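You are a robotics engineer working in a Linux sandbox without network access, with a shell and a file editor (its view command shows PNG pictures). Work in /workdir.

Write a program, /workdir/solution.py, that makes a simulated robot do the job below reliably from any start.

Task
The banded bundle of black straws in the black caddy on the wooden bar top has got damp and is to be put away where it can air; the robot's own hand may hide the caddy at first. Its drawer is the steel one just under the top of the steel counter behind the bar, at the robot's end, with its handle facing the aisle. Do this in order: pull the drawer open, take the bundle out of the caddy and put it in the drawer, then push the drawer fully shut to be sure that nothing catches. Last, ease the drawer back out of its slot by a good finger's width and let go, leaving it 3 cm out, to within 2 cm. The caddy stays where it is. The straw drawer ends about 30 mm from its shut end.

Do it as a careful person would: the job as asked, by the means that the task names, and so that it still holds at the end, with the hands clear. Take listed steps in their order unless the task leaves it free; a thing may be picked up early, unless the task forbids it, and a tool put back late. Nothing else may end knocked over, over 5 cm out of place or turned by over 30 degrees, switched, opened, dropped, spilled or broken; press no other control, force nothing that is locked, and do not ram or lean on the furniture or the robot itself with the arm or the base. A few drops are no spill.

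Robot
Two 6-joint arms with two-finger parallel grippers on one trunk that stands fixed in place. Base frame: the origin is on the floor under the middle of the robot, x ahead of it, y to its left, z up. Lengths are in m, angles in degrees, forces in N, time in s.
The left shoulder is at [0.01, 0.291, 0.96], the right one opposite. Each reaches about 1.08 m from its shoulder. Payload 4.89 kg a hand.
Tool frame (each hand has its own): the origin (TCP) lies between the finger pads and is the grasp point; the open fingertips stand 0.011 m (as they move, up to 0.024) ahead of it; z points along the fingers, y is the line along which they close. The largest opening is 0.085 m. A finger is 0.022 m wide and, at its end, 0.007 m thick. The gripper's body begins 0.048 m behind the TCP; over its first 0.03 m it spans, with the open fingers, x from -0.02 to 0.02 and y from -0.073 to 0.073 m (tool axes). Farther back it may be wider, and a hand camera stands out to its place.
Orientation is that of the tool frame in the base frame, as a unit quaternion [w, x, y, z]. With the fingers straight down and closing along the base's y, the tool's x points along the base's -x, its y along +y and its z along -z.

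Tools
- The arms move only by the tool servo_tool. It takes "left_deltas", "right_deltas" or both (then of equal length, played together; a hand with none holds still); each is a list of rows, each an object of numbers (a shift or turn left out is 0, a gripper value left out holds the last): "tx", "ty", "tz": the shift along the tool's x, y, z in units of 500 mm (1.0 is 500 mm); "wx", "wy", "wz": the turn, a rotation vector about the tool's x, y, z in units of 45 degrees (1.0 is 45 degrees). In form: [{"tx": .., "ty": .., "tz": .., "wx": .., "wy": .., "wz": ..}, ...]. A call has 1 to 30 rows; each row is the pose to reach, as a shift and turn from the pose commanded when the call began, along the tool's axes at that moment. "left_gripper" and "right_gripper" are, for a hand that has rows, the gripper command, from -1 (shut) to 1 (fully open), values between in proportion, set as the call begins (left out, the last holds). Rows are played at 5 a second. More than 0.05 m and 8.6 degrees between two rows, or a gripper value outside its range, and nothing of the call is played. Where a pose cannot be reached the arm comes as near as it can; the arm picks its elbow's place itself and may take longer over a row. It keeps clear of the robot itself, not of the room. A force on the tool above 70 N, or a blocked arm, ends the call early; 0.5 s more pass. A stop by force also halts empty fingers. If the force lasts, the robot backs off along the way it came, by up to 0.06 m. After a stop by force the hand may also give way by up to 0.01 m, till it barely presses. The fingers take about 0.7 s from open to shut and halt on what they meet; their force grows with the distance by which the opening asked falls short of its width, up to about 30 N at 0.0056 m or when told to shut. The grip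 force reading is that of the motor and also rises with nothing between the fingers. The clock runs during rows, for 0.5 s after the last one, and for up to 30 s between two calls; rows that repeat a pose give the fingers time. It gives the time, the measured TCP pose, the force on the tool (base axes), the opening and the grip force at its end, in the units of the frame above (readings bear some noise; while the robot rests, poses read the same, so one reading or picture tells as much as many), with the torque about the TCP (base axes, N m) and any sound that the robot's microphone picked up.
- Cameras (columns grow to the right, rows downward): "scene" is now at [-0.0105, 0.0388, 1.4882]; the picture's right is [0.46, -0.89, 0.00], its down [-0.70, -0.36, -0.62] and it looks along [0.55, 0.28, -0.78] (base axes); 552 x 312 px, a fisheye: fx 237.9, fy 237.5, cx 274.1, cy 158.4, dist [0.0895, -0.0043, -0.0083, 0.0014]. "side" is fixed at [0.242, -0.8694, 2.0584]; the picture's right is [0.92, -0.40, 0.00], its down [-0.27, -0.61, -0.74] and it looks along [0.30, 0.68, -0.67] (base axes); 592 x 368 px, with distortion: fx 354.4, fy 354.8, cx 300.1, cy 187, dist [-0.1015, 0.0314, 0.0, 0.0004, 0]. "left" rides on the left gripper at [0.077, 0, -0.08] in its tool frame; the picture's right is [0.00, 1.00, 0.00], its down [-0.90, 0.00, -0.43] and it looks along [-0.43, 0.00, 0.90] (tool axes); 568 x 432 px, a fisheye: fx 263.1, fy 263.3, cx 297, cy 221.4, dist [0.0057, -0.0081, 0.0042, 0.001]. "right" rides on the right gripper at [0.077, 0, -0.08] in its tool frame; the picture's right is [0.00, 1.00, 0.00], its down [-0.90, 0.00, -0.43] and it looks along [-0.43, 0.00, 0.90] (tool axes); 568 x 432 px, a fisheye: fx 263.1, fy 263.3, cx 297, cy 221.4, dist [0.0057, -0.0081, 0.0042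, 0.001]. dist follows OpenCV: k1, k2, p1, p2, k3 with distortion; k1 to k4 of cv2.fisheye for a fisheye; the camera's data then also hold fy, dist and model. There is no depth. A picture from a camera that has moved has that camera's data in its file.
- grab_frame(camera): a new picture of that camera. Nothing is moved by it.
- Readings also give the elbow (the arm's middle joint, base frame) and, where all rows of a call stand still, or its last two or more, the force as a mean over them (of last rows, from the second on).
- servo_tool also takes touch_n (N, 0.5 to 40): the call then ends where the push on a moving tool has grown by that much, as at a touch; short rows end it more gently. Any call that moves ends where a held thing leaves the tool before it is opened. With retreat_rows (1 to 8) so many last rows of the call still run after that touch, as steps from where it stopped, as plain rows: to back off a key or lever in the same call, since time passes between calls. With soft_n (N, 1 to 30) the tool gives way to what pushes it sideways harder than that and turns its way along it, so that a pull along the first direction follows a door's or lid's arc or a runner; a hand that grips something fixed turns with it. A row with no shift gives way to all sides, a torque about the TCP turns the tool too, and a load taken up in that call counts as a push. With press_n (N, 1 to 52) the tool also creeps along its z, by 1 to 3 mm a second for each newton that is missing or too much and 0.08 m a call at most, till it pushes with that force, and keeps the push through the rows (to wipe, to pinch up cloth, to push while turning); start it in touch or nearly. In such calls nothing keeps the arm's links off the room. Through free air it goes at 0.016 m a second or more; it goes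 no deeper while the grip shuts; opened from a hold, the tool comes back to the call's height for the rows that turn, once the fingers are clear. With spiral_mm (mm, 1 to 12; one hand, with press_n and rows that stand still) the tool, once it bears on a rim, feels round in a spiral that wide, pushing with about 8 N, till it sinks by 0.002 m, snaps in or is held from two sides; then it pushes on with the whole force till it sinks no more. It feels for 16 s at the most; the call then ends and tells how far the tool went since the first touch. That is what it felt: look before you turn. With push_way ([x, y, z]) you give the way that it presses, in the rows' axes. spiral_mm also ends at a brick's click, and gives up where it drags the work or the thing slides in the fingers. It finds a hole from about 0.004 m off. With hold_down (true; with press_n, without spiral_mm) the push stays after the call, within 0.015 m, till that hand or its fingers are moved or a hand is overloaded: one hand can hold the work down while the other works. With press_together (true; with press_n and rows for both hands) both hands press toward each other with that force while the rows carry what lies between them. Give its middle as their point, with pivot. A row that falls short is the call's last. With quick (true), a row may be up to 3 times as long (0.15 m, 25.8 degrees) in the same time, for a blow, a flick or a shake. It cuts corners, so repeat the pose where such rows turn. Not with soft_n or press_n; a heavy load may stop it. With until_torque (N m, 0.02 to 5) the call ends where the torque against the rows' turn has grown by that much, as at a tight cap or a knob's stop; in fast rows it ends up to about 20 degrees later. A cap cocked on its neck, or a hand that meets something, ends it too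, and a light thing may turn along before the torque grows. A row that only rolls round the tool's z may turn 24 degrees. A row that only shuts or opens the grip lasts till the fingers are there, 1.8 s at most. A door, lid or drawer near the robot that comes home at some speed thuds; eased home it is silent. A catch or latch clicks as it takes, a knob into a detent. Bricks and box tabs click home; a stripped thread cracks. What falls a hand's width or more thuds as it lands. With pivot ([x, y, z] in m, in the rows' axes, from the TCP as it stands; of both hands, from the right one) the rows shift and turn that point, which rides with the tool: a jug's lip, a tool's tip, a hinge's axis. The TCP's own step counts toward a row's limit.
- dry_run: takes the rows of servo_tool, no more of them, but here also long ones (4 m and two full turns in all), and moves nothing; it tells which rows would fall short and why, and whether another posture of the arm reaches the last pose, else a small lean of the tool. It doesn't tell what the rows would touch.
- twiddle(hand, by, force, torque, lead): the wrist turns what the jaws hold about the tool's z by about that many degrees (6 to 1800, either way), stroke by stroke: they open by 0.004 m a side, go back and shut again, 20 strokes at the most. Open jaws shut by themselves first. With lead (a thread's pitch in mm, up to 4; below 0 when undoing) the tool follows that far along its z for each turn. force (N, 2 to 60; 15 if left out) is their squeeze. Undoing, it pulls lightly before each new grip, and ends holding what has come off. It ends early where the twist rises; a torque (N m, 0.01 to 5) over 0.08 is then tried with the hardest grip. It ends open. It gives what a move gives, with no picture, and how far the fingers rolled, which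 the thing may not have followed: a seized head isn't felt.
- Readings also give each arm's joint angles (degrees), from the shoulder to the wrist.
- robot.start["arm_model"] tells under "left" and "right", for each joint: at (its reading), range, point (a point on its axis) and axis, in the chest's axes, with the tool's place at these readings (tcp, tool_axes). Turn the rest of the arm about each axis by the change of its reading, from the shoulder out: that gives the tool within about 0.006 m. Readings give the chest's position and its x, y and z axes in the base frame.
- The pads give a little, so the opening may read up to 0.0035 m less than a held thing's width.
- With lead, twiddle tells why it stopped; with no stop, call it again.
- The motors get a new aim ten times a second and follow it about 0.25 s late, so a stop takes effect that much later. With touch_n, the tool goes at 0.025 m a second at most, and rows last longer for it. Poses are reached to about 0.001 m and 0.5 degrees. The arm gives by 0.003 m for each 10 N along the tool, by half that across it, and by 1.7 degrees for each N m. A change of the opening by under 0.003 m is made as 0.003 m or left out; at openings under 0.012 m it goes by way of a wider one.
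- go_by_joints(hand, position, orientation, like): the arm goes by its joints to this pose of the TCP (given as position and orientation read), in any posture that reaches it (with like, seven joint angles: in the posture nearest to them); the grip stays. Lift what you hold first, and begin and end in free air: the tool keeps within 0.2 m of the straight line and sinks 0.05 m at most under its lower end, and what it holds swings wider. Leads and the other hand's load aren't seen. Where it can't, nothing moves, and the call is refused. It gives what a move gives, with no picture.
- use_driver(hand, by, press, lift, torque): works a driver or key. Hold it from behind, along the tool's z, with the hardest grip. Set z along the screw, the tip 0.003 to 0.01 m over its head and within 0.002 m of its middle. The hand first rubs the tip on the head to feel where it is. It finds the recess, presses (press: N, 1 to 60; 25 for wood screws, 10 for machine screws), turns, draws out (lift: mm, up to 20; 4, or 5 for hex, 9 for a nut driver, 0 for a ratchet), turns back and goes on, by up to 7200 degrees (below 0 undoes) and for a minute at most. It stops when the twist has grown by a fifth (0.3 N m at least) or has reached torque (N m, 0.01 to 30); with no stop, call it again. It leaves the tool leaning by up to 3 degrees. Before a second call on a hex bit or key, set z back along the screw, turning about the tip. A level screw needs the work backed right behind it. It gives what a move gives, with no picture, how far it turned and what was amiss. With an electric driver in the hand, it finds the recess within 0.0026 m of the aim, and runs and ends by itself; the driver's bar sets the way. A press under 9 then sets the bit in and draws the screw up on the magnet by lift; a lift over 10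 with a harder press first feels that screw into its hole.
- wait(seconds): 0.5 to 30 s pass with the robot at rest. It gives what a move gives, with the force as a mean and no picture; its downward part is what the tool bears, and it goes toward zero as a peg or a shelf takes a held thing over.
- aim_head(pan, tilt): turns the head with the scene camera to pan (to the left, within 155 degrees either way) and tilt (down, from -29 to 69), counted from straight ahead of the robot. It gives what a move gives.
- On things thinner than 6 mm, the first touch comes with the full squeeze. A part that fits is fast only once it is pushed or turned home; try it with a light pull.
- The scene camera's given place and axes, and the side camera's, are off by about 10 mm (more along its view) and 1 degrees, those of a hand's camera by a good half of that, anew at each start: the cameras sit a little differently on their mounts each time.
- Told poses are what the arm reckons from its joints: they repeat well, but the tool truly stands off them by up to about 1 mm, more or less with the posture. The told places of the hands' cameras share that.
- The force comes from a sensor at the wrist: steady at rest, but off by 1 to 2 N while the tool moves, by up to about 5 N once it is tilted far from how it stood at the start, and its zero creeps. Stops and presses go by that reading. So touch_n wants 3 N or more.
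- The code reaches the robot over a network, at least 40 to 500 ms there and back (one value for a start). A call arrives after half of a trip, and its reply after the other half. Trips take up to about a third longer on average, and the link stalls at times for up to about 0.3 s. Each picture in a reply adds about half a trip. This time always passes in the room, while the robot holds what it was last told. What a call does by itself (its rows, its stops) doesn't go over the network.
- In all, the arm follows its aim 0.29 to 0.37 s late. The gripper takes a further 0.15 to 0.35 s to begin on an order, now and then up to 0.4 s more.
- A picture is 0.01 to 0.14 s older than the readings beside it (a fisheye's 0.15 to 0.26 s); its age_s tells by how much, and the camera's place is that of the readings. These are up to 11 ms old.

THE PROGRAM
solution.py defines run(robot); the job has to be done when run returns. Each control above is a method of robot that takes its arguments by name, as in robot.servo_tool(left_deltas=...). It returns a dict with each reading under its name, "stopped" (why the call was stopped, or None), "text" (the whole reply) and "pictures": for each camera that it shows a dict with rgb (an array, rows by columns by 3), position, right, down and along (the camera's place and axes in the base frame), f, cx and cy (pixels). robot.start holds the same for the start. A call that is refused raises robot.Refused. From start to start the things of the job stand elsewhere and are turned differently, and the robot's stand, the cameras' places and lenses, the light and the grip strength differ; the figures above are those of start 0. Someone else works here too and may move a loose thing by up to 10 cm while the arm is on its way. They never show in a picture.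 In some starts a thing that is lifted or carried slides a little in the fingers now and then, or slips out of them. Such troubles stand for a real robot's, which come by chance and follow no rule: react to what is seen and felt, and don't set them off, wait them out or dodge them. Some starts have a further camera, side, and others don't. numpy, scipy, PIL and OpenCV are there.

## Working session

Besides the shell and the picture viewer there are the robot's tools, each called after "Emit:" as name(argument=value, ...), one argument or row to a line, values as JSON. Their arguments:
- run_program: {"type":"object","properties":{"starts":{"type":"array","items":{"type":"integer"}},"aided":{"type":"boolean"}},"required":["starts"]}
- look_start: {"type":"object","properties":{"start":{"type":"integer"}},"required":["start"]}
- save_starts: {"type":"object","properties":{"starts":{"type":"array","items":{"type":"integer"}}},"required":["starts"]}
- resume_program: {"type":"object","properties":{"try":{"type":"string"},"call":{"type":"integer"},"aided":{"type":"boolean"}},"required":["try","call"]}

Start 0 reads:
clock: 0.0
left_position: [0.3516, 0.1642, 1.3203]
left_orientation: [0.001, 0.0, 1.0, 0.0]
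left_force: [0.0, 0.0, 0.0]
left_ft_torque: [0.0, 0.0, 0.0]
left_opening: 0.0851
left_gripper_force: 0.0
left_joint angles: [21.1, -11.1, 0.0, 72.9, 61.9, 90.0, 21.1]
left_elbow: [-0.019, 0.443, 1.377]
right_position: [0.3715, -0.1095, 1.3206]
right_orientation: [0.001, -0.001, 1.0, 0.0]
right_force: [0.0, 0.0, 0.0]
right_ft_torque: [0.0, 0.0, 0.0]
right_opening: 0.0851
right_gripper_force: 0.0
right_joint angles: [27.2, -4.1, 0.0, 67.0, 63.0, 90.0, 27.1]
right_elbow: [0.03, -0.4279, 1.3839]
chest position: [-0.0001, 0.0001, 0.9598]
chest axes: [[1.0, 0.0, 0.0], [0.0, 1.0, 0.0], [0.0, 0.0, 1.0]]
head pan, tilt: [27.2, 51.6]
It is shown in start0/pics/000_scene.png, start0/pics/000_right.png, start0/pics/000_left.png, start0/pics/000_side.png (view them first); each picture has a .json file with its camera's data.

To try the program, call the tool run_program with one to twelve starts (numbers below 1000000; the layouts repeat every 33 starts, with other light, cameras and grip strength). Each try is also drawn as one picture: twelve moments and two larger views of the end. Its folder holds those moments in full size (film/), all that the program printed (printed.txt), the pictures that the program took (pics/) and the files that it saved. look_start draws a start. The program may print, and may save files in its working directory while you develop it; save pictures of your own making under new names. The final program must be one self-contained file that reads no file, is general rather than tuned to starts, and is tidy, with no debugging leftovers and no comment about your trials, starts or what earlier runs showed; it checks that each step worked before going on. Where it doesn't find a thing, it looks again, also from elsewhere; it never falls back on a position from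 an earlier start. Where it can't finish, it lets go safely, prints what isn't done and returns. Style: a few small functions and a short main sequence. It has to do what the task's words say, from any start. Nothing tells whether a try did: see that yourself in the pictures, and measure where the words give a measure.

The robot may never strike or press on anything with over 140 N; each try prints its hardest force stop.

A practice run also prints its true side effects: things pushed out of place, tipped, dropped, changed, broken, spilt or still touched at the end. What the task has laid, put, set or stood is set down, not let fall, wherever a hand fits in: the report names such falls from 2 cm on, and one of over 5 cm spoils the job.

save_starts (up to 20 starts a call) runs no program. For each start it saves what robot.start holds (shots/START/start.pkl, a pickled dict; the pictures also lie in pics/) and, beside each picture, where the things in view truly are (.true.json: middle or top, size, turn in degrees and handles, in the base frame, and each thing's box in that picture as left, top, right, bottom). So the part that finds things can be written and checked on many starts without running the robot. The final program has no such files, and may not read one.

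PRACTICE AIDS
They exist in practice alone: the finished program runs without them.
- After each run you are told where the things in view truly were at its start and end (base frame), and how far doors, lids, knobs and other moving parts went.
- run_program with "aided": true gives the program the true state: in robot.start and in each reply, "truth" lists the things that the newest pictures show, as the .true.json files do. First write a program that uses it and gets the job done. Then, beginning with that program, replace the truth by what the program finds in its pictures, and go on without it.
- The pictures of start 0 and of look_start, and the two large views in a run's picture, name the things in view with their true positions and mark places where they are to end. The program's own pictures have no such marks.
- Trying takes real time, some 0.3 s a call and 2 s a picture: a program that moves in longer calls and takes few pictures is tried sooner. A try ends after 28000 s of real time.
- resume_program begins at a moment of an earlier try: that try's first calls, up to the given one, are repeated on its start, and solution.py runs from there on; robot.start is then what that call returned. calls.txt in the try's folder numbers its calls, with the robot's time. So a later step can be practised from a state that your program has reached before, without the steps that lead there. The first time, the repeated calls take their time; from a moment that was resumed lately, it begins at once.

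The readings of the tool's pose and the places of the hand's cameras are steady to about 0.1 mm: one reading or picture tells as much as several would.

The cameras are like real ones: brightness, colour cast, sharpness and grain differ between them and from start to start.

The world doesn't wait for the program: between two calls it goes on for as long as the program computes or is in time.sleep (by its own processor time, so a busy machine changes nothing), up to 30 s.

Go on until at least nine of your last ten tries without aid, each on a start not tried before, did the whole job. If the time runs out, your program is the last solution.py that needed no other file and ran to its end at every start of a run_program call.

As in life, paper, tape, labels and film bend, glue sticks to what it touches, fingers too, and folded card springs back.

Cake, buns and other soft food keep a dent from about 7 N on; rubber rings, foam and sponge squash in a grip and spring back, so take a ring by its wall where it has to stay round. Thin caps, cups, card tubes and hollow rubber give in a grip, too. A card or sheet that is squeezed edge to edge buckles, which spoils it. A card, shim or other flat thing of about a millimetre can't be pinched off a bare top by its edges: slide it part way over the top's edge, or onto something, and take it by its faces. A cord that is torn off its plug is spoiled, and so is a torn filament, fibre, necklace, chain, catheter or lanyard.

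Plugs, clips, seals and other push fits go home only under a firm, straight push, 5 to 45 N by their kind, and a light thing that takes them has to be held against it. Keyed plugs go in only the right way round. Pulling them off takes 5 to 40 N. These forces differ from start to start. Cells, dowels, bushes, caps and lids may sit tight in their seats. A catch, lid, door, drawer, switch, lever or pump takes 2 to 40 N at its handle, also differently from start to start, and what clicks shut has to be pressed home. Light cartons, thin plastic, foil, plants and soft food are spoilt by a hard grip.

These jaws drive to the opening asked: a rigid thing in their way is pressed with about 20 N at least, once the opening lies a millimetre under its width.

```bash
cd /workdir; ls -laR . | head -60; cat start0/pics/*.json; nproc; python3 -c "import cv2,scipy,numpy;print(cv2.__version__,scipy.__version__,numpy.__version__)"; pip list 2>/dev/null
```

```text
.:
total 16
drwxr-xr-x  4 agent agent 4096 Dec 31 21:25 .
drwxr-xr-x 22 root  root  4096 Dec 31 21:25 ..
drwxr-xr-x  2 agent agent 4096 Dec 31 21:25 pics
drwxr-xr-x  3 agent agent 4096 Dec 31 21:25 start0

./pics:
total 8
drwxr-xr-x 2 agent agent 4096 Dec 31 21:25 .
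drwxr-xr-x 4 agent agent 4096 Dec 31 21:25 ..

./start0:
total 12
drwxr-xr-x 3 agent agent 4096 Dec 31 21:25 .
drwxr-xr-x 4 agent agent 4096 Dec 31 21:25 ..
drwxr-xr-x 2 agent agent 4096 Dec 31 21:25 pics

./start0/pics:
total 1252
drwxr-xr-x 2 agent agent   4096 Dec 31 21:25 .
drwxr-xr-x 3 agent agent   4096 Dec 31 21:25 ..
-rw-r--r-- 1 agent agent    271 Jan  1  1970 000_left.json
-rw-r--r-- 1 agent agent 322592 Jan  1  1970 000_left.png
-rw-r--r-- 1 agent agent    271 Jan  1  1970 000_right.json
-rw-r--r-- 1 agent agent 316833 Jan  1  1970 000_right.png
-rw-r--r-- 1 agent agent    274 Jan  1  1970 000_scene.json
-rw-r--r-- 1 agent agent 257913 Jan  1  1970 000_scene.png
-rw-r--r-- 1 agent agent    273 Jan  1  1970 000_side.json
-rw-r--r-- 1 agent agent 352727 Jan  1  1970 000_side.png
{"position": [0.2742, 0.1635, 1.401], "right": [0.0003, 1.0, -0.0001], "down": [0.9021, -0.0003, 0.4315], "along": [0.4315, -0.0003, -0.9021], "f": 263.1, "cx": 297.0, "cy": 221.4, "fy": 263.3, "dist": [0.0057, -0.0081, 0.0042, 0.001], "model": "fisheye", "age_s": 0.207}{"position": [0.2944, -0.1101, 1.4001], "right": [-0.0012, 1.0, 0.0011], "down": [0.9022, 0.0007, 0.4315], "along": [0.4315, 0.0015, -0.9022], "f": 263.1, "cx": 297.0, "cy": 221.4, "fy": 263.3, "dist": [0.0057, -0.0081, 0.0042, 0.001], "model": "fisheye", "age_s": 0.187}{"position": [-0.0105, 0.0388, 1.4882], "right": [0.4571, -0.8894, 0.0], "down": [-0.6966, -0.358, -0.6218], "along": [0.553, 0.2842, -0.7832], "f": 237.9, "cx": 274.1, "cy": 158.4, "fy": 237.5, "dist": [0.0895, -0.0043, -0.0083, 0.0014], "model": "fisheye", "age_s": 0.237}{"position": [0.242, -0.8694, 2.0584], "right": [0.9154, -0.4026, 0.0], "down": [-0.2698, -0.6136, -0.7421], "along": [0.2987, 0.6793, -0.6703], "f": 354.4, "cx": 300.1, "cy": 187.0, "fy":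 354.8, "dist": [-0.1015, 0.0314, 0.0, 0.0004, 0], "model": "radial", "age_s": 0.041}2
4.12.0 1.16.1 2.3.5
```

View /workdir/start0/pics/000_scene.png

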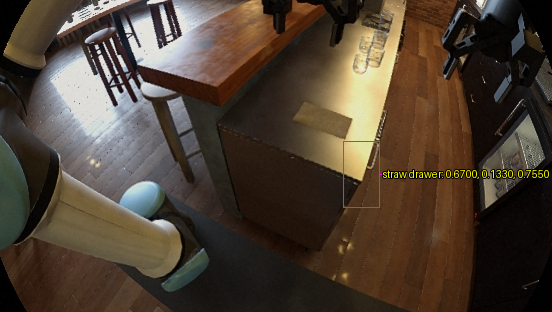

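View /workdir/start0/pics/000_right.png

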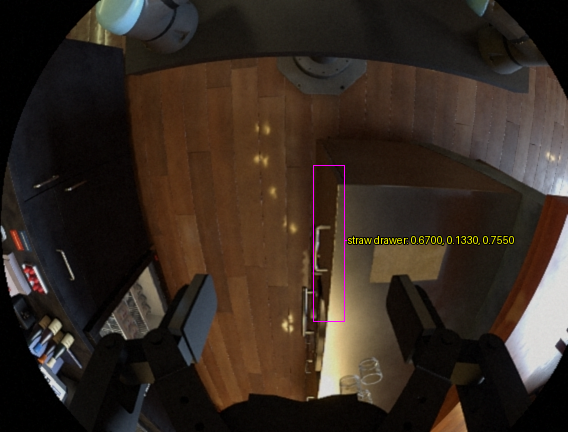

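View /workdir/start0/pics/000_left.png

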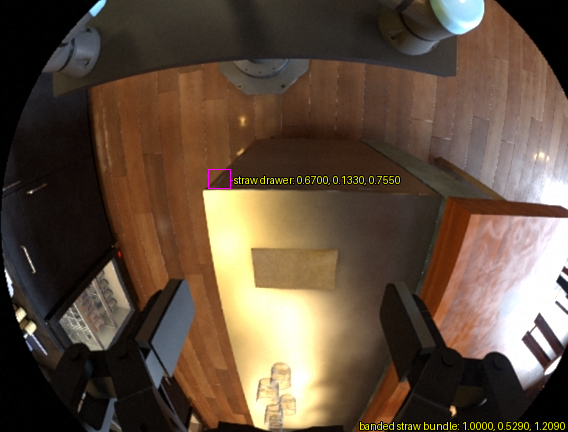

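View /workdir/start0/pics/000_side.png

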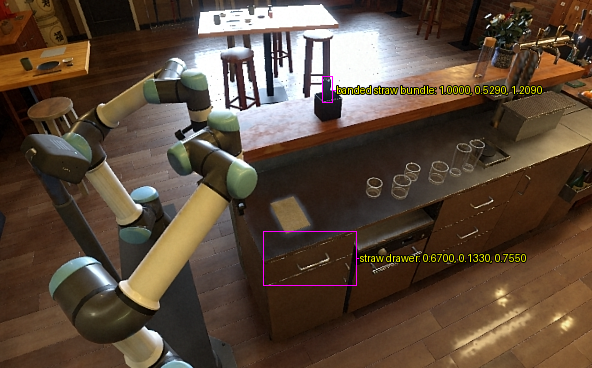

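Emit:
save_starts(
  starts=[0,1,2,3,4,5,6,7,8,9,10,11,12,13,14,15,16,17,18,19],
)

```text
shots/0: start.pkl, pics/000_scene.true.json, pics/000_right.true.json, pics/000_left.true.json, pics/000_side.true.json
shots/1: start.pkl, pics/000_scene.true.json, pics/000_right.true.json, pics/000_left.true.json, pics/000_side.true.json
shots/2: start.pkl, pics/000_scene.true.json, pics/000_right.true.json, pics/000_left.true.json, pics/000_side.true.json
shots/3: start.pkl, pics/000_scene.true.json, pics/000_right.true.json, pics/000_left.true.json, pics/000_side.true.json
shots/4: start.pkl, pics/000_scene.true.json, pics/000_right.true.json, pics/000_left.true.json, pics/000_side.true.json
shots/5: start.pkl, pics/000_scene.true.json, pics/000_right.true.json, pics/000_left.true.json, pics/000_side.true.json
shots/6: start.pkl, pics/000_scene.true.json, pics/000_right.true.json, pics/000_left.true.json, pics/000_side.true.json
shots/7: start.pkl, pics/000_scene.true.json, pics/000_right.true.json, pics/000_left.true.json, pics/000_side.true.json
shots/8: start.pkl, pics/000_scene.true.json, pics/000_right.true.json, pics/000_left.true.json, pics/000_side.true.json
shots/9: start.pkl, pics/000_scene.true.json, pics/000_right.true.json, pics/000_left.true.json, pics/000_side.true.json
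shots/10: start.pkl, pics/000_scene.true.json, pics/000_right.true.json, pics/000_left.true.json, pics/000_side.true.json
shots/11: start.pkl, pics/000_scene.true.json, pics/000_right.true.json, pics/000_left.true.json, pics/000_side.true.json
shots/12: start.pkl, pics/000_scene.true.json, pics/000_right.true.json, pics/000_left.true.json, pics/000_side.true.json
shots/13: start.pkl, pics/000_scene.true.json, pics/000_right.true.json, pics/000_left.true.json, pics/000_side.true.json
shots/14: start.pkl, pics/000_scene.true.json, pics/000_right.true.json, pics/000_left.true.json, pics/000_side.true.json
shots/15: start.pkl, pics/000_scene.true.json, pics/000_right.true.json, pics/000_left.true.json, pics/000_side.true.json
shots/16: start.pkl, pics/000_scene.true.json, pics/000_right.true.json, pics/000_left.true.json, pics/000_side.true.json
shots/17: start.pkl, pics/000_scene.true.json, pics/000_right.true.json, pics/000_left.true.json, pics/000_side.true.json
shots/18: start.pkl, pics/000_scene.true.json, pics/000_right.true.json, pics/000_left.true.json, pics/000_side.true.json
shots/19: start.pkl, pics/000_scene.true.json, pics/000_right.true.json, pics/000_left.true.json, pics/000_side.true.json
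```

```bash
cd /workdir; ls -R shots/0 shots/1; for f in shots/0/pics/*.true.json; do echo $f; cat $f; echo; done; python3 -c "
import pickle,pprint
d=pickle.load(open('shots/0/start.pkl','rb'))
for k,v in d.items():
    if k=='pictures':
        for c,p in v.items(): print(c,{a:(b if a!='rgb' else b.shape) for a,b in p.items()})
    else: print(k,':',v)
"
```

```text
shots/0:
pics
start.pkl

shots/0/pics:
000_left.json
000_left.png
000_left.true.json
000_right.json
000_right.png
000_right.true.json
000_scene.json
000_scene.png
000_scene.true.json
000_side.json
000_side.png
000_side.true.json

shots/1:
pics
start.pkl

shots/1/pics:
000_left.json
000_left.png
000_left.true.json
000_right.json
000_right.png
000_right.true.json
000_scene.json
000_scene.png
000_scene.true.json
000_side.json
000_side.png
000_side.true.json
shots/0/pics/000_left.true.json
{"time_s": 0.0, "things": [{"name": "straw drawer", "centre": [0.67, 0.133, 0.755], "handles": [[0.67, -0.063, 0.776]], "moves": "slides", "axis": [0.0, -1.0, 0.0], "now": 0.0, "shut_open": [0.0, 0.36], "box": [208, 169, 230, 188]}, {"name": "banded straw bundle", "centre": [1.0, 0.529, 1.209], "size": [0.041, 0.041, 0.21], "yaw": -179.0, "tilt": 0, "foot_top_z": [1.104, 1.314], "box": [424, 445, 452, 477]}]}
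shots/0/pics/000_right.true.json
{"time_s": 0.0, "things": [{"name": "straw drawer", "centre": [0.67, 0.133, 0.755], "handles": [[0.67, -0.063, 0.776]], "moves": "slides", "axis": [0.0, -1.0, 0.0], "now": 0.0, "shut_open": [0.0, 0.36], "box": [313, 165, 344, 321]}, {"name": "banded straw bundle", "centre": [1.0, 0.529, 1.209], "size": [0.041, 0.041, 0.21], "yaw": -179.0, "tilt": 0, "foot_top_z": [1.104, 1.314]}]}
shots/0/pics/000_scene.true.json
{"time_s": 0.0, "things": [{"name": "straw drawer", "centre": [0.67, 0.133, 0.755], "handles": [[0.67, -0.063, 0.776]], "moves": "slides", "axis": [0.0, -1.0, 0.0], "now": 0.0, "shut_open": [0.0, 0.36], "box": [343, 141, 379, 207]}, {"name": "banded straw bundle", "centre": [1.0, 0.529, 1.209], "size": [0.041, 0.041, 0.21], "yaw": -179.0, "tilt": 0, "foot_top_z": [1.104, 1.314]}]}
shots/0/pics/000_side.true.json
{"time_s": 0.0, "things": [{"name": "straw drawer", "centre": [0.67, 0.133, 0.755], "handles": [[0.67, -0.063, 0.776]], "moves": "slides", "axis": [0.0, -1.0, 0.0], "now": 0.0, "shut_open": [0.0, 0.36], "box": [263, 231, 356, 285]}, {"name": "banded straw bundle", "centre": [1.0, 0.529, 1.209], "size": [0.041, 0.041, 0.21], "yaw": -179.0, "tilt": 0, "foot_top_z": [1.104, 1.314], "box": [322, 76, 332, 102]}]}
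stopped : None
text : clock: 0.0
left_position: [0.3516, 0.1642, 1.3203]
left_orientation: [0.001, 0.0, 1.0, 0.0]
left_force: [0.0, 0.0, 0.0]
left_ft_torque: [0.0, 0.0, 0.0]
left_opening: 0.0851
left_gripper_force: 0.0
left_joint angles: [21.1, -11.1, 0.0, 72.9, 61.9, 90.0, 21.1]
left_elbow: [-0.019, 0.443, 1.377]
right_position: [0.3715, -0.1095, 1.3206]
right_orientation: [0.001, -0.001, 1.0, 0.0]
right_force: [0.0, 0.0, 0.0]
right_ft_torque: [0.0, 0.0, 0.0]
right_opening: 0.0851
right_gripper_force: 0.0
right_joint angles: [27.2, -4.1, 0.0, 67.0, 63.0, 90.0, 27.1]
right_elbow: [0.03, -0.4279, 1.3839]
chest position: [-0.0001, 0.0001, 0.9598]
chest axes: [[1.0, 0.0, 0.0], [0.0, 1.0, 0.0], [0.0, 0.0, 1.0]]
head pan, tilt: [27.2, 51.6]
clock : 0.0
left_position : [0.3516, 0.1642, 1.3203]
left_orientation : [0.001, 0.0, 1.0, 0.0]
left_force : [0.0, 0.0, 0.0]
left_ft_torque : [0.0, 0.0, 0.0]
left_opening : 0.0851
left_gripper_force : 0.0
left_joint angles : [21.1, -11.1, 0.0, 72.9, 61.9, 90.0, 21.1]
left_elbow : [-0.019, 0.443, 1.377]
right_position : [0.3715, -0.1095, 1.3206]
right_orientation : [0.001, -0.001, 1.0, 0.0]
right_force : [0.0, 0.0, 0.0]
right_ft_torque : [0.0, 0.0, 0.0]
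right_opening : 0.0851
right_gripper_force : 0.0
right_joint angles : [27.2, -4.1, 0.0, 67.0, 63.0, 90.0, 27.1]
right_elbow : [0.03, -0.4279, 1.3839]
chest position : [-0.0001, 0.0001, 0.9598]
chest axes : [[1.0, 0.0, 0.0], [0.0, 1.0, 0.0], [0.0, 0.0, 1.0]]
head pan, tilt : [27.2, 51.6]
scene {'position': array([-0.0105,  0.0388,  1.4882]), 'right': array([ 0.4571, -0.8894,  0.    ]), 'down': array([-0.6966, -0.358 , -0.6218]), 'along': array([ 0.553 ,  0.2842, -0.7832]), 'f': 237.9, 'cx': 274.1, 'cy': 158.4, 'fy': 237.5, 'dist': array([ 0.0895, -0.0043, -0.0083,  0.0014]), 'model': 'fisheye', 'age_s': 0.237, 'rgb': (312, 552, 3)}
right {'position': array([ 0.2944, -0.1101,  1.4001]), 'right': array([-0.0012,  1.    ,  0.0011]), 'down': array([9.022e-01, 7.000e-04, 4.315e-01]), 'along': array([ 0.4315,  0.0015, -0.9022]), 'f': 263.1, 'cx': 297.0, 'cy': 221.4, 'fy': 263.3, 'dist': array([ 0.0057, -0.0081,  0.0042,  0.001 ]), 'model': 'fisheye', 'age_s': 0.187, 'rgb': (432, 568, 3)}
left {'position': array([0.2742, 0.1635, 1.401 ]), 'right': array([ 3.e-04,  1.e+00, -1.e-04]), 'down': array([ 9.021e-01, -3.000e-04,  4.315e-01]), 'along': array([ 4.315e-01, -3.000e-04, -9.021e-01]), 'f': 263.1, 'cx': 297.0, 'cy': 221.4, 'fy': 263.3, 'dist': array([ 0.0057, -0.0081,  0.0042,  0.001 ]), 'model': 'fisheye', 'age_s': 0.207, 'rgb': (432, 568, 3)}
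side {'position': array([ 0.242 , -0.8694,  2.0584]), 'right': array([ 0.9154, -0.4026,  0.    ]), 'down': array([-0.2698, -0.6136, -0.7421]), 'along': array([ 0.2987,  0.6793, -0.6703]), 'f': 354.4, 'cx': 300.1, 'cy': 187.0, 'fy': 354.8, 'dist': array([-0.1015,  0.0314,  0.    ,  0.0004,  0.    ]), 'model': 'radial', 'age_s': 0.041, 'rgb': (368, 592, 3)}
arm_model : {'left': {'at': [21.09, -11.07, 0.0, 72.89, 61.89, 89.99, 21.08], 'range': [[-170.0, 170.0], [-95.0, 112.0], [0.0, 0.0], [2.0, 164.0], [-66.0, 273.0], [-170.0, 170.0], [-175.0, 175.0]], 'point': [[0.06, 0.42, 0.0], [0.0103, 0.2912, 0.0], [0.0103, 0.2912, 0.0], [-0.0187, 0.4428, 0.4171], [0.3037, 0.3185, 0.6022], [0.258, 0.2, 0.6022], [0.3514, 0.164, 0.5023]], 'axis': [[0.0, 0.0, -1.0], [0.3599, 0.933, 0.0], [0.0, 0.0, 0.0], [0.3599, 0.933, 0.0], [-0.3599, -0.933, 0.0], [0.933, -0.3599, 0.0012], [-0.0011, 0.0006, 1.0]], 'slides': [False, False, False, False, False, False, False], 'tcp': [0.3516, 0.1639, 0.3603], 'tool_axes': [[-1.0, 0.0001, -0.0011], [0.0001, 1.0, -0.0006], [0.0011, -0.0006, -1.0]]}, 'right': {'at': [27.16, -4.13, 0.0, 67.04, 62.99, 90.02, 27.06], 'range': [[-170.0, 170.0], [-95.0, 112.0], [0.0, 0.0], [2.0, 164.0], [-66.0, 273.0], [-170.0, 170.0], [-175.0, 175.0]], 'point': [[0.06, -0.42, 0.0], [-0.003, -0.2972, 0.0], [-0.003, -0.2972, 0.0], [0.0296, -0.4277, 0.4239], [0.3401, -0.2684, 0.6024], [0.2822, -0.1554, 0.6024], [0.3713, -0.1097, 0.5025]], 'axis': [[0.0, 0.0, 1.0], [-0.4564, 0.8898, 0.0], [0.0, 0.0, 0.0], [-0.4564, 0.8898, 0.0], [0.4564, -0.8898, 0.0], [-0.8898, -0.4564, -0.0014], [0.0014, 0.0004, -1.0]], 'slides': [False, False, False, False, False, False, False], 'tcp': [0.3715, -0.1097, 0.3605], 'tool_axes': [[-1.0, -0.0017, -0.0014], [-0.0017, 1.0, 0.0004], [0.0014, 0.0004, -1.0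]]}}
```

```bash
cd /workdir; python3 -c "
import pickle,json,glob
for s in range(20):
    d=pickle.load(open(f'shots/{s}/start.pkl','rb'))
    T={}
    for f in glob.glob(f'shots/{s}/pics/*.true.json'):
        for t in json.load(open(f))['things']: T[t['name']]=t
    dr=T.get('straw drawer');b=T.get('banded straw bundle')
    print(s,list(d['pictures']),d['left_position'],d['right_position'],d['head pan, tilt'],d['chest position'])
    print('    ',dr and (dr['centre'],dr['handles'],dr['axis'],dr['now'],dr['shut_open']), b and (b['centre'],b['size'],b['yaw'],b['tilt']), [k for k in T if k not in('straw drawer','banded straw bundle')])
"
python3 -c "
from PIL import Image
for cam in ['scene','side','left','right']:
    ims=[Image.open(f'shots/{s}/pics/000_{cam}.png') for s in range(12)]
    w=max(i.width for i in ims);h=max(i.height for i in ims)
    print(cam,[i.size for i in ims])
    M=Image.new('RGB',(w*3,h*4))
    for k,i in enumerate(ims): M.paste(i,(k%3*w,k//3*h))
    M.save(f'/tmp/m_{cam}.png')
"
```

```text
0 ['scene', 'right', 'left', 'side'] [0.3516, 0.1642, 1.3203] [0.3715, -0.1095, 1.3206] [27.2, 51.6] [-0.0001, 0.0001, 0.9598]
     ([0.67, 0.133, 0.755], [[0.67, -0.063, 0.776]], [0.0, -1.0, 0.0], 0.0, [0.0, 0.36]) ([1.0, 0.529, 1.209], [0.041, 0.041, 0.21], -179.0, 0) []
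1 ['scene', 'right', 'left', 'side'] [0.3266, 0.2098, 1.3203] [0.3854, -0.046, 1.3192] [33.0, 34.8] [-0.0001, -0.0001, 0.96]
     ([0.57, 0.232, 0.755], [[0.57, 0.037, 0.776]], [0.0, -1.0, 0.0], 0.0, [0.0, 0.36]) ([0.674, 0.628, 1.209], [0.041, 0.041, 0.21], -179.0, 0) []
2 ['scene', 'right', 'left', 'side'] [0.3677, 0.1231, 1.3772] [0.3509, -0.1649, 1.3199] [-4.0, 32.8] [0.0001, 0.0002, 0.9602]
     ([0.62, 0.082, 0.755], [[0.62, -0.113, 0.776]], [0.0, -1.0, 0.0], 0.0, [0.0, 0.36]) ([1.0, 0.478, 1.209], [0.041, 0.041, 0.21], -179.0, 0) []
3 ['scene', 'right', 'left', 'side'] [0.3237, 0.2139, 1.3198] [0.3772, -0.0936, 1.3199] [18.5, 30.4] [0.0001, -0.0, 0.9599]
     ([0.52, 0.182, 0.755], [[0.52, -0.013, 0.776]], [0.0, -1.0, 0.0], 0.0, [0.0, 0.36]) ([0.647, 0.578, 1.209], [0.041, 0.041, 0.21], -179.0, 0) []
4 ['scene', 'right', 'left', 'side'] [0.2942, 0.3723, 1.3541] [0.3882, 0.001, 1.3611] [23.5, 38.1] [0.0, -0.0, 0.9599]
     ([0.57, 0.332, 0.755], [[0.57, 0.137, 0.776]], [0.0, -1.0, 0.0], 0.0, [0.0, 0.36]) ([0.839, 0.895, 1.209], [0.041, 0.041, 0.21], -179.0, 0) []
5 ['scene', 'right', 'left', 'side'] [0.3597, 0.146, 1.32] [0.3544, -0.1569, 1.3199] [13.5, 51.9] [-0.0, 0.0001, 0.9601]
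     ([0.67, 0.032, 0.755], [[0.67, -0.163, 0.776]], [0.0, -1.0, 0.0], 0.0, [0.0, 0.36]) ([0.894, 0.428, 1.209], [0.041, 0.041, 0.21], -179.0, 0) []
6 ['scene', 'right', 'left', 'side'] [0.3557, 0.3141, 1.3643] [0.3858, -0.0439, 1.3201] [15.4, 33.2] [-0.0, 0.0, 0.9598]
     ([0.57, 0.232, 0.755], [[0.57, 0.037, 0.776]], [0.0, -1.0, 0.0], 0.0, [0.0, 0.36]) ([0.839, 0.816, 1.209], [0.041, 0.041, 0.21], -179.0, 0) []
7 ['scene', 'right', 'left', 'side'] [0.3517, 0.3181, 1.3761] [0.3849, -0.0539, 1.3576] [17.1, 54.2] [0.0, -0.0002, 0.96]
     ([0.57, 0.233, 0.755], [[0.57, 0.037, 0.776]], [0.0, -1.0, 0.0], 0.0, [0.0, 0.36]) ([0.734, 0.629, 1.209], [0.041, 0.041, 0.21], -179.0, 0) []
8 ['scene', 'right', 'left', 'side'] [0.3425, 0.1817, 1.3576] [0.3835, -0.0615, 1.319] [18.5, 43.9] [-0.0001, -0.0, 0.9601]
     ([0.57, 0.132, 0.755], [[0.57, -0.063, 0.776]], [0.0, -1.0, 0.0], 0.0, [0.0, 0.36]) ([0.839, 0.725, 1.209], [0.041, 0.041, 0.21], -179.0, 0) []
9 ['scene', 'right', 'left', 'side'] [0.3534, 0.1601, 1.3481] [0.3439, -0.1806, 1.3626] [-0.5, 29.0] [0.0002, 0.0001, 0.96]
     ([0.67, 0.032, 0.755], [[0.67, -0.163, 0.776]], [0.0, -1.0, 0.0], 0.0, [0.0, 0.36]) ([0.939, 0.503, 1.209], [0.041, 0.041, 0.21], -179.0, 0) []
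10 ['scene', 'right', 'left', 'side'] [0.3405, 0.1868, 1.3423] [0.3719, -0.112, 1.3734] [12.6, 47.1] [-0.0001, 0.0, 0.9599]
     ([0.57, 0.132, 0.755], [[0.57, -0.063, 0.776]], [0.0, -1.0, 0.0], 0.0, [0.0, 0.36]) ([1.005, 0.528, 1.209], [0.041, 0.041, 0.21], -179.0, 0) []
11 ['scene', 'right', 'left', 'side'] [0.3391, 0.1889, 1.3671] [0.3564, -0.1532, 1.3197] [10.5, 30.1] [-0.0, 0.0001, 0.9599]
     ([0.62, 0.082, 0.755], [[0.62, -0.113, 0.776]], [0.0, -1.0, 0.0], 0.0, [0.0, 0.36]) ([0.889, 0.545, 1.209], [0.041, 0.041, 0.21], -179.0, 0) []
12 ['scene', 'right', 'left', 'side'] [0.3658, 0.1281, 1.3205] [0.3616, -0.1411, 1.3555] [11.0, 32.2] [-0.0002, 0.0, 0.96]
     ([0.62, 0.082, 0.755], [[0.62, -0.113, 0.776]], [0.0, -1.0, 0.0], 0.0, [0.0, 0.36]) ([0.921, 0.478, 1.209], [0.041, 0.041, 0.21], -179.0, 0) []
13 ['scene', 'right', 'left', 'side'] [0.3506, 0.1669, 1.3796] [0.3701, -0.116, 1.3197] [16.7, 31.6] [0.0, -0.0, 0.9601]
     ([0.67, 0.133, 0.755], [[0.67, -0.063, 0.776]], [0.0, -1.0, 0.0], 0.0, [0.0, 0.36]) ([0.938, 0.484, 1.209], [0.041, 0.041, 0.21], -179.0, 0) []
14 ['scene', 'right', 'left', 'side'] [0.3385, 0.1893, 1.3641] [0.3783, -0.0857, 1.3201] [10.6, 37.9] [-0.0001, -0.0001, 0.9599]
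     ([0.52, 0.182, 0.755], [[0.52, -0.013, 0.776]], [0.0, -1.0, 0.0], 0.0, [0.0, 0.36]) ([0.965, 0.578, 1.209], [0.041, 0.041, 0.21], -179.0, 0) []
15 ['scene', 'right', 'left', 'side'] [0.3519, 0.1623, 1.3694] [0.3564, -0.1533, 1.3201] [-1.1, 31.5] [0.0001, 0.0001, 0.96]
     ([0.67, 0.082, 0.755], [[0.67, -0.113, 0.776]], [0.0, -1.0, 0.0], 0.0, [0.0, 0.36]) ([0.939, 0.576, 1.209], [0.041, 0.041, 0.21], -179.0, 0) []
16 ['scene', 'right', 'left', 'side'] [0.3475, 0.1728, 1.3741] [0.3682, -0.1234, 1.3201] [15.7, 44.4] [0.0001, 0.0, 0.9601]
     ([0.72, 0.132, 0.755], [[0.72, -0.063, 0.776]], [0.0, -1.0, 0.0], 0.0, [0.0, 0.36]) ([0.922, 0.528, 1.209], [0.041, 0.041, 0.21], -179.0, 0) []
17 ['scene', 'right', 'left', 'side'] [0.3813, 0.282, 1.3201] [0.3714, -0.1125, 1.3199] [-2.7, 45.8] [-0.0001, 0.0, 0.9602]
     ([0.57, 0.132, 0.755], [[0.57, -0.063, 0.776]], [0.0, -1.0, 0.0], 0.0, [0.0, 0.36]) ([0.839, 0.696, 1.209], [0.041, 0.041, 0.21], -179.0, 0) []
18 ['scene', 'right', 'left', 'side'] [0.3451, 0.1785, 1.3201] [0.3557, -0.1542, 1.3198] [11.0, 56.5] [0.0, 0.0003, 0.9601]
     ([0.72, 0.082, 0.755], [[0.72, -0.113, 0.776]], [0.0, -1.0, 0.0], 0.0, [0.0, 0.36]) ([0.884, 0.478, 1.209], [0.041, 0.041, 0.21], -179.0, 0) []
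19 ['scene', 'right', 'left', 'side'] [0.372, 0.1092, 1.3641] [0.3545, -0.1574, 1.3201] [10.8, 52.3] [0.0, 0.0, 0.96]
     ([0.67, 0.032, 0.755], [[0.67, -0.163, 0.776]], [0.0, -1.0, 0.0], 0.0, [0.0, 0.36]) ([0.815, 0.428, 1.209], [0.041, 0.041, 0.21], -179.0, 0) []
scene [(552, 312), (552, 312), (552, 312), (552, 312), (552, 312), (552, 312), (552, 312), (552, 312), (552, 312), (552, 312), (552, 312), (552, 312)]
side [(592, 368), (592, 368), (592, 368), (592, 368), (592, 368), (592, 368), (592, 368), (592, 368), (592, 368), (592, 368), (592, 368), (592, 368)]
left [(568, 432), (568, 432), (568, 432), (568, 432), (568, 432), (568, 432), (568, 432), (568, 432), (568, 432), (568, 432), (568, 432), (568, 432)]
right [(568, 432), (568, 432), (568, 432), (568, 432), (568, 432), (568, 432), (568, 432), (568, 432), (568, 432), (568, 432), (568, 432), (568, 432)]
```

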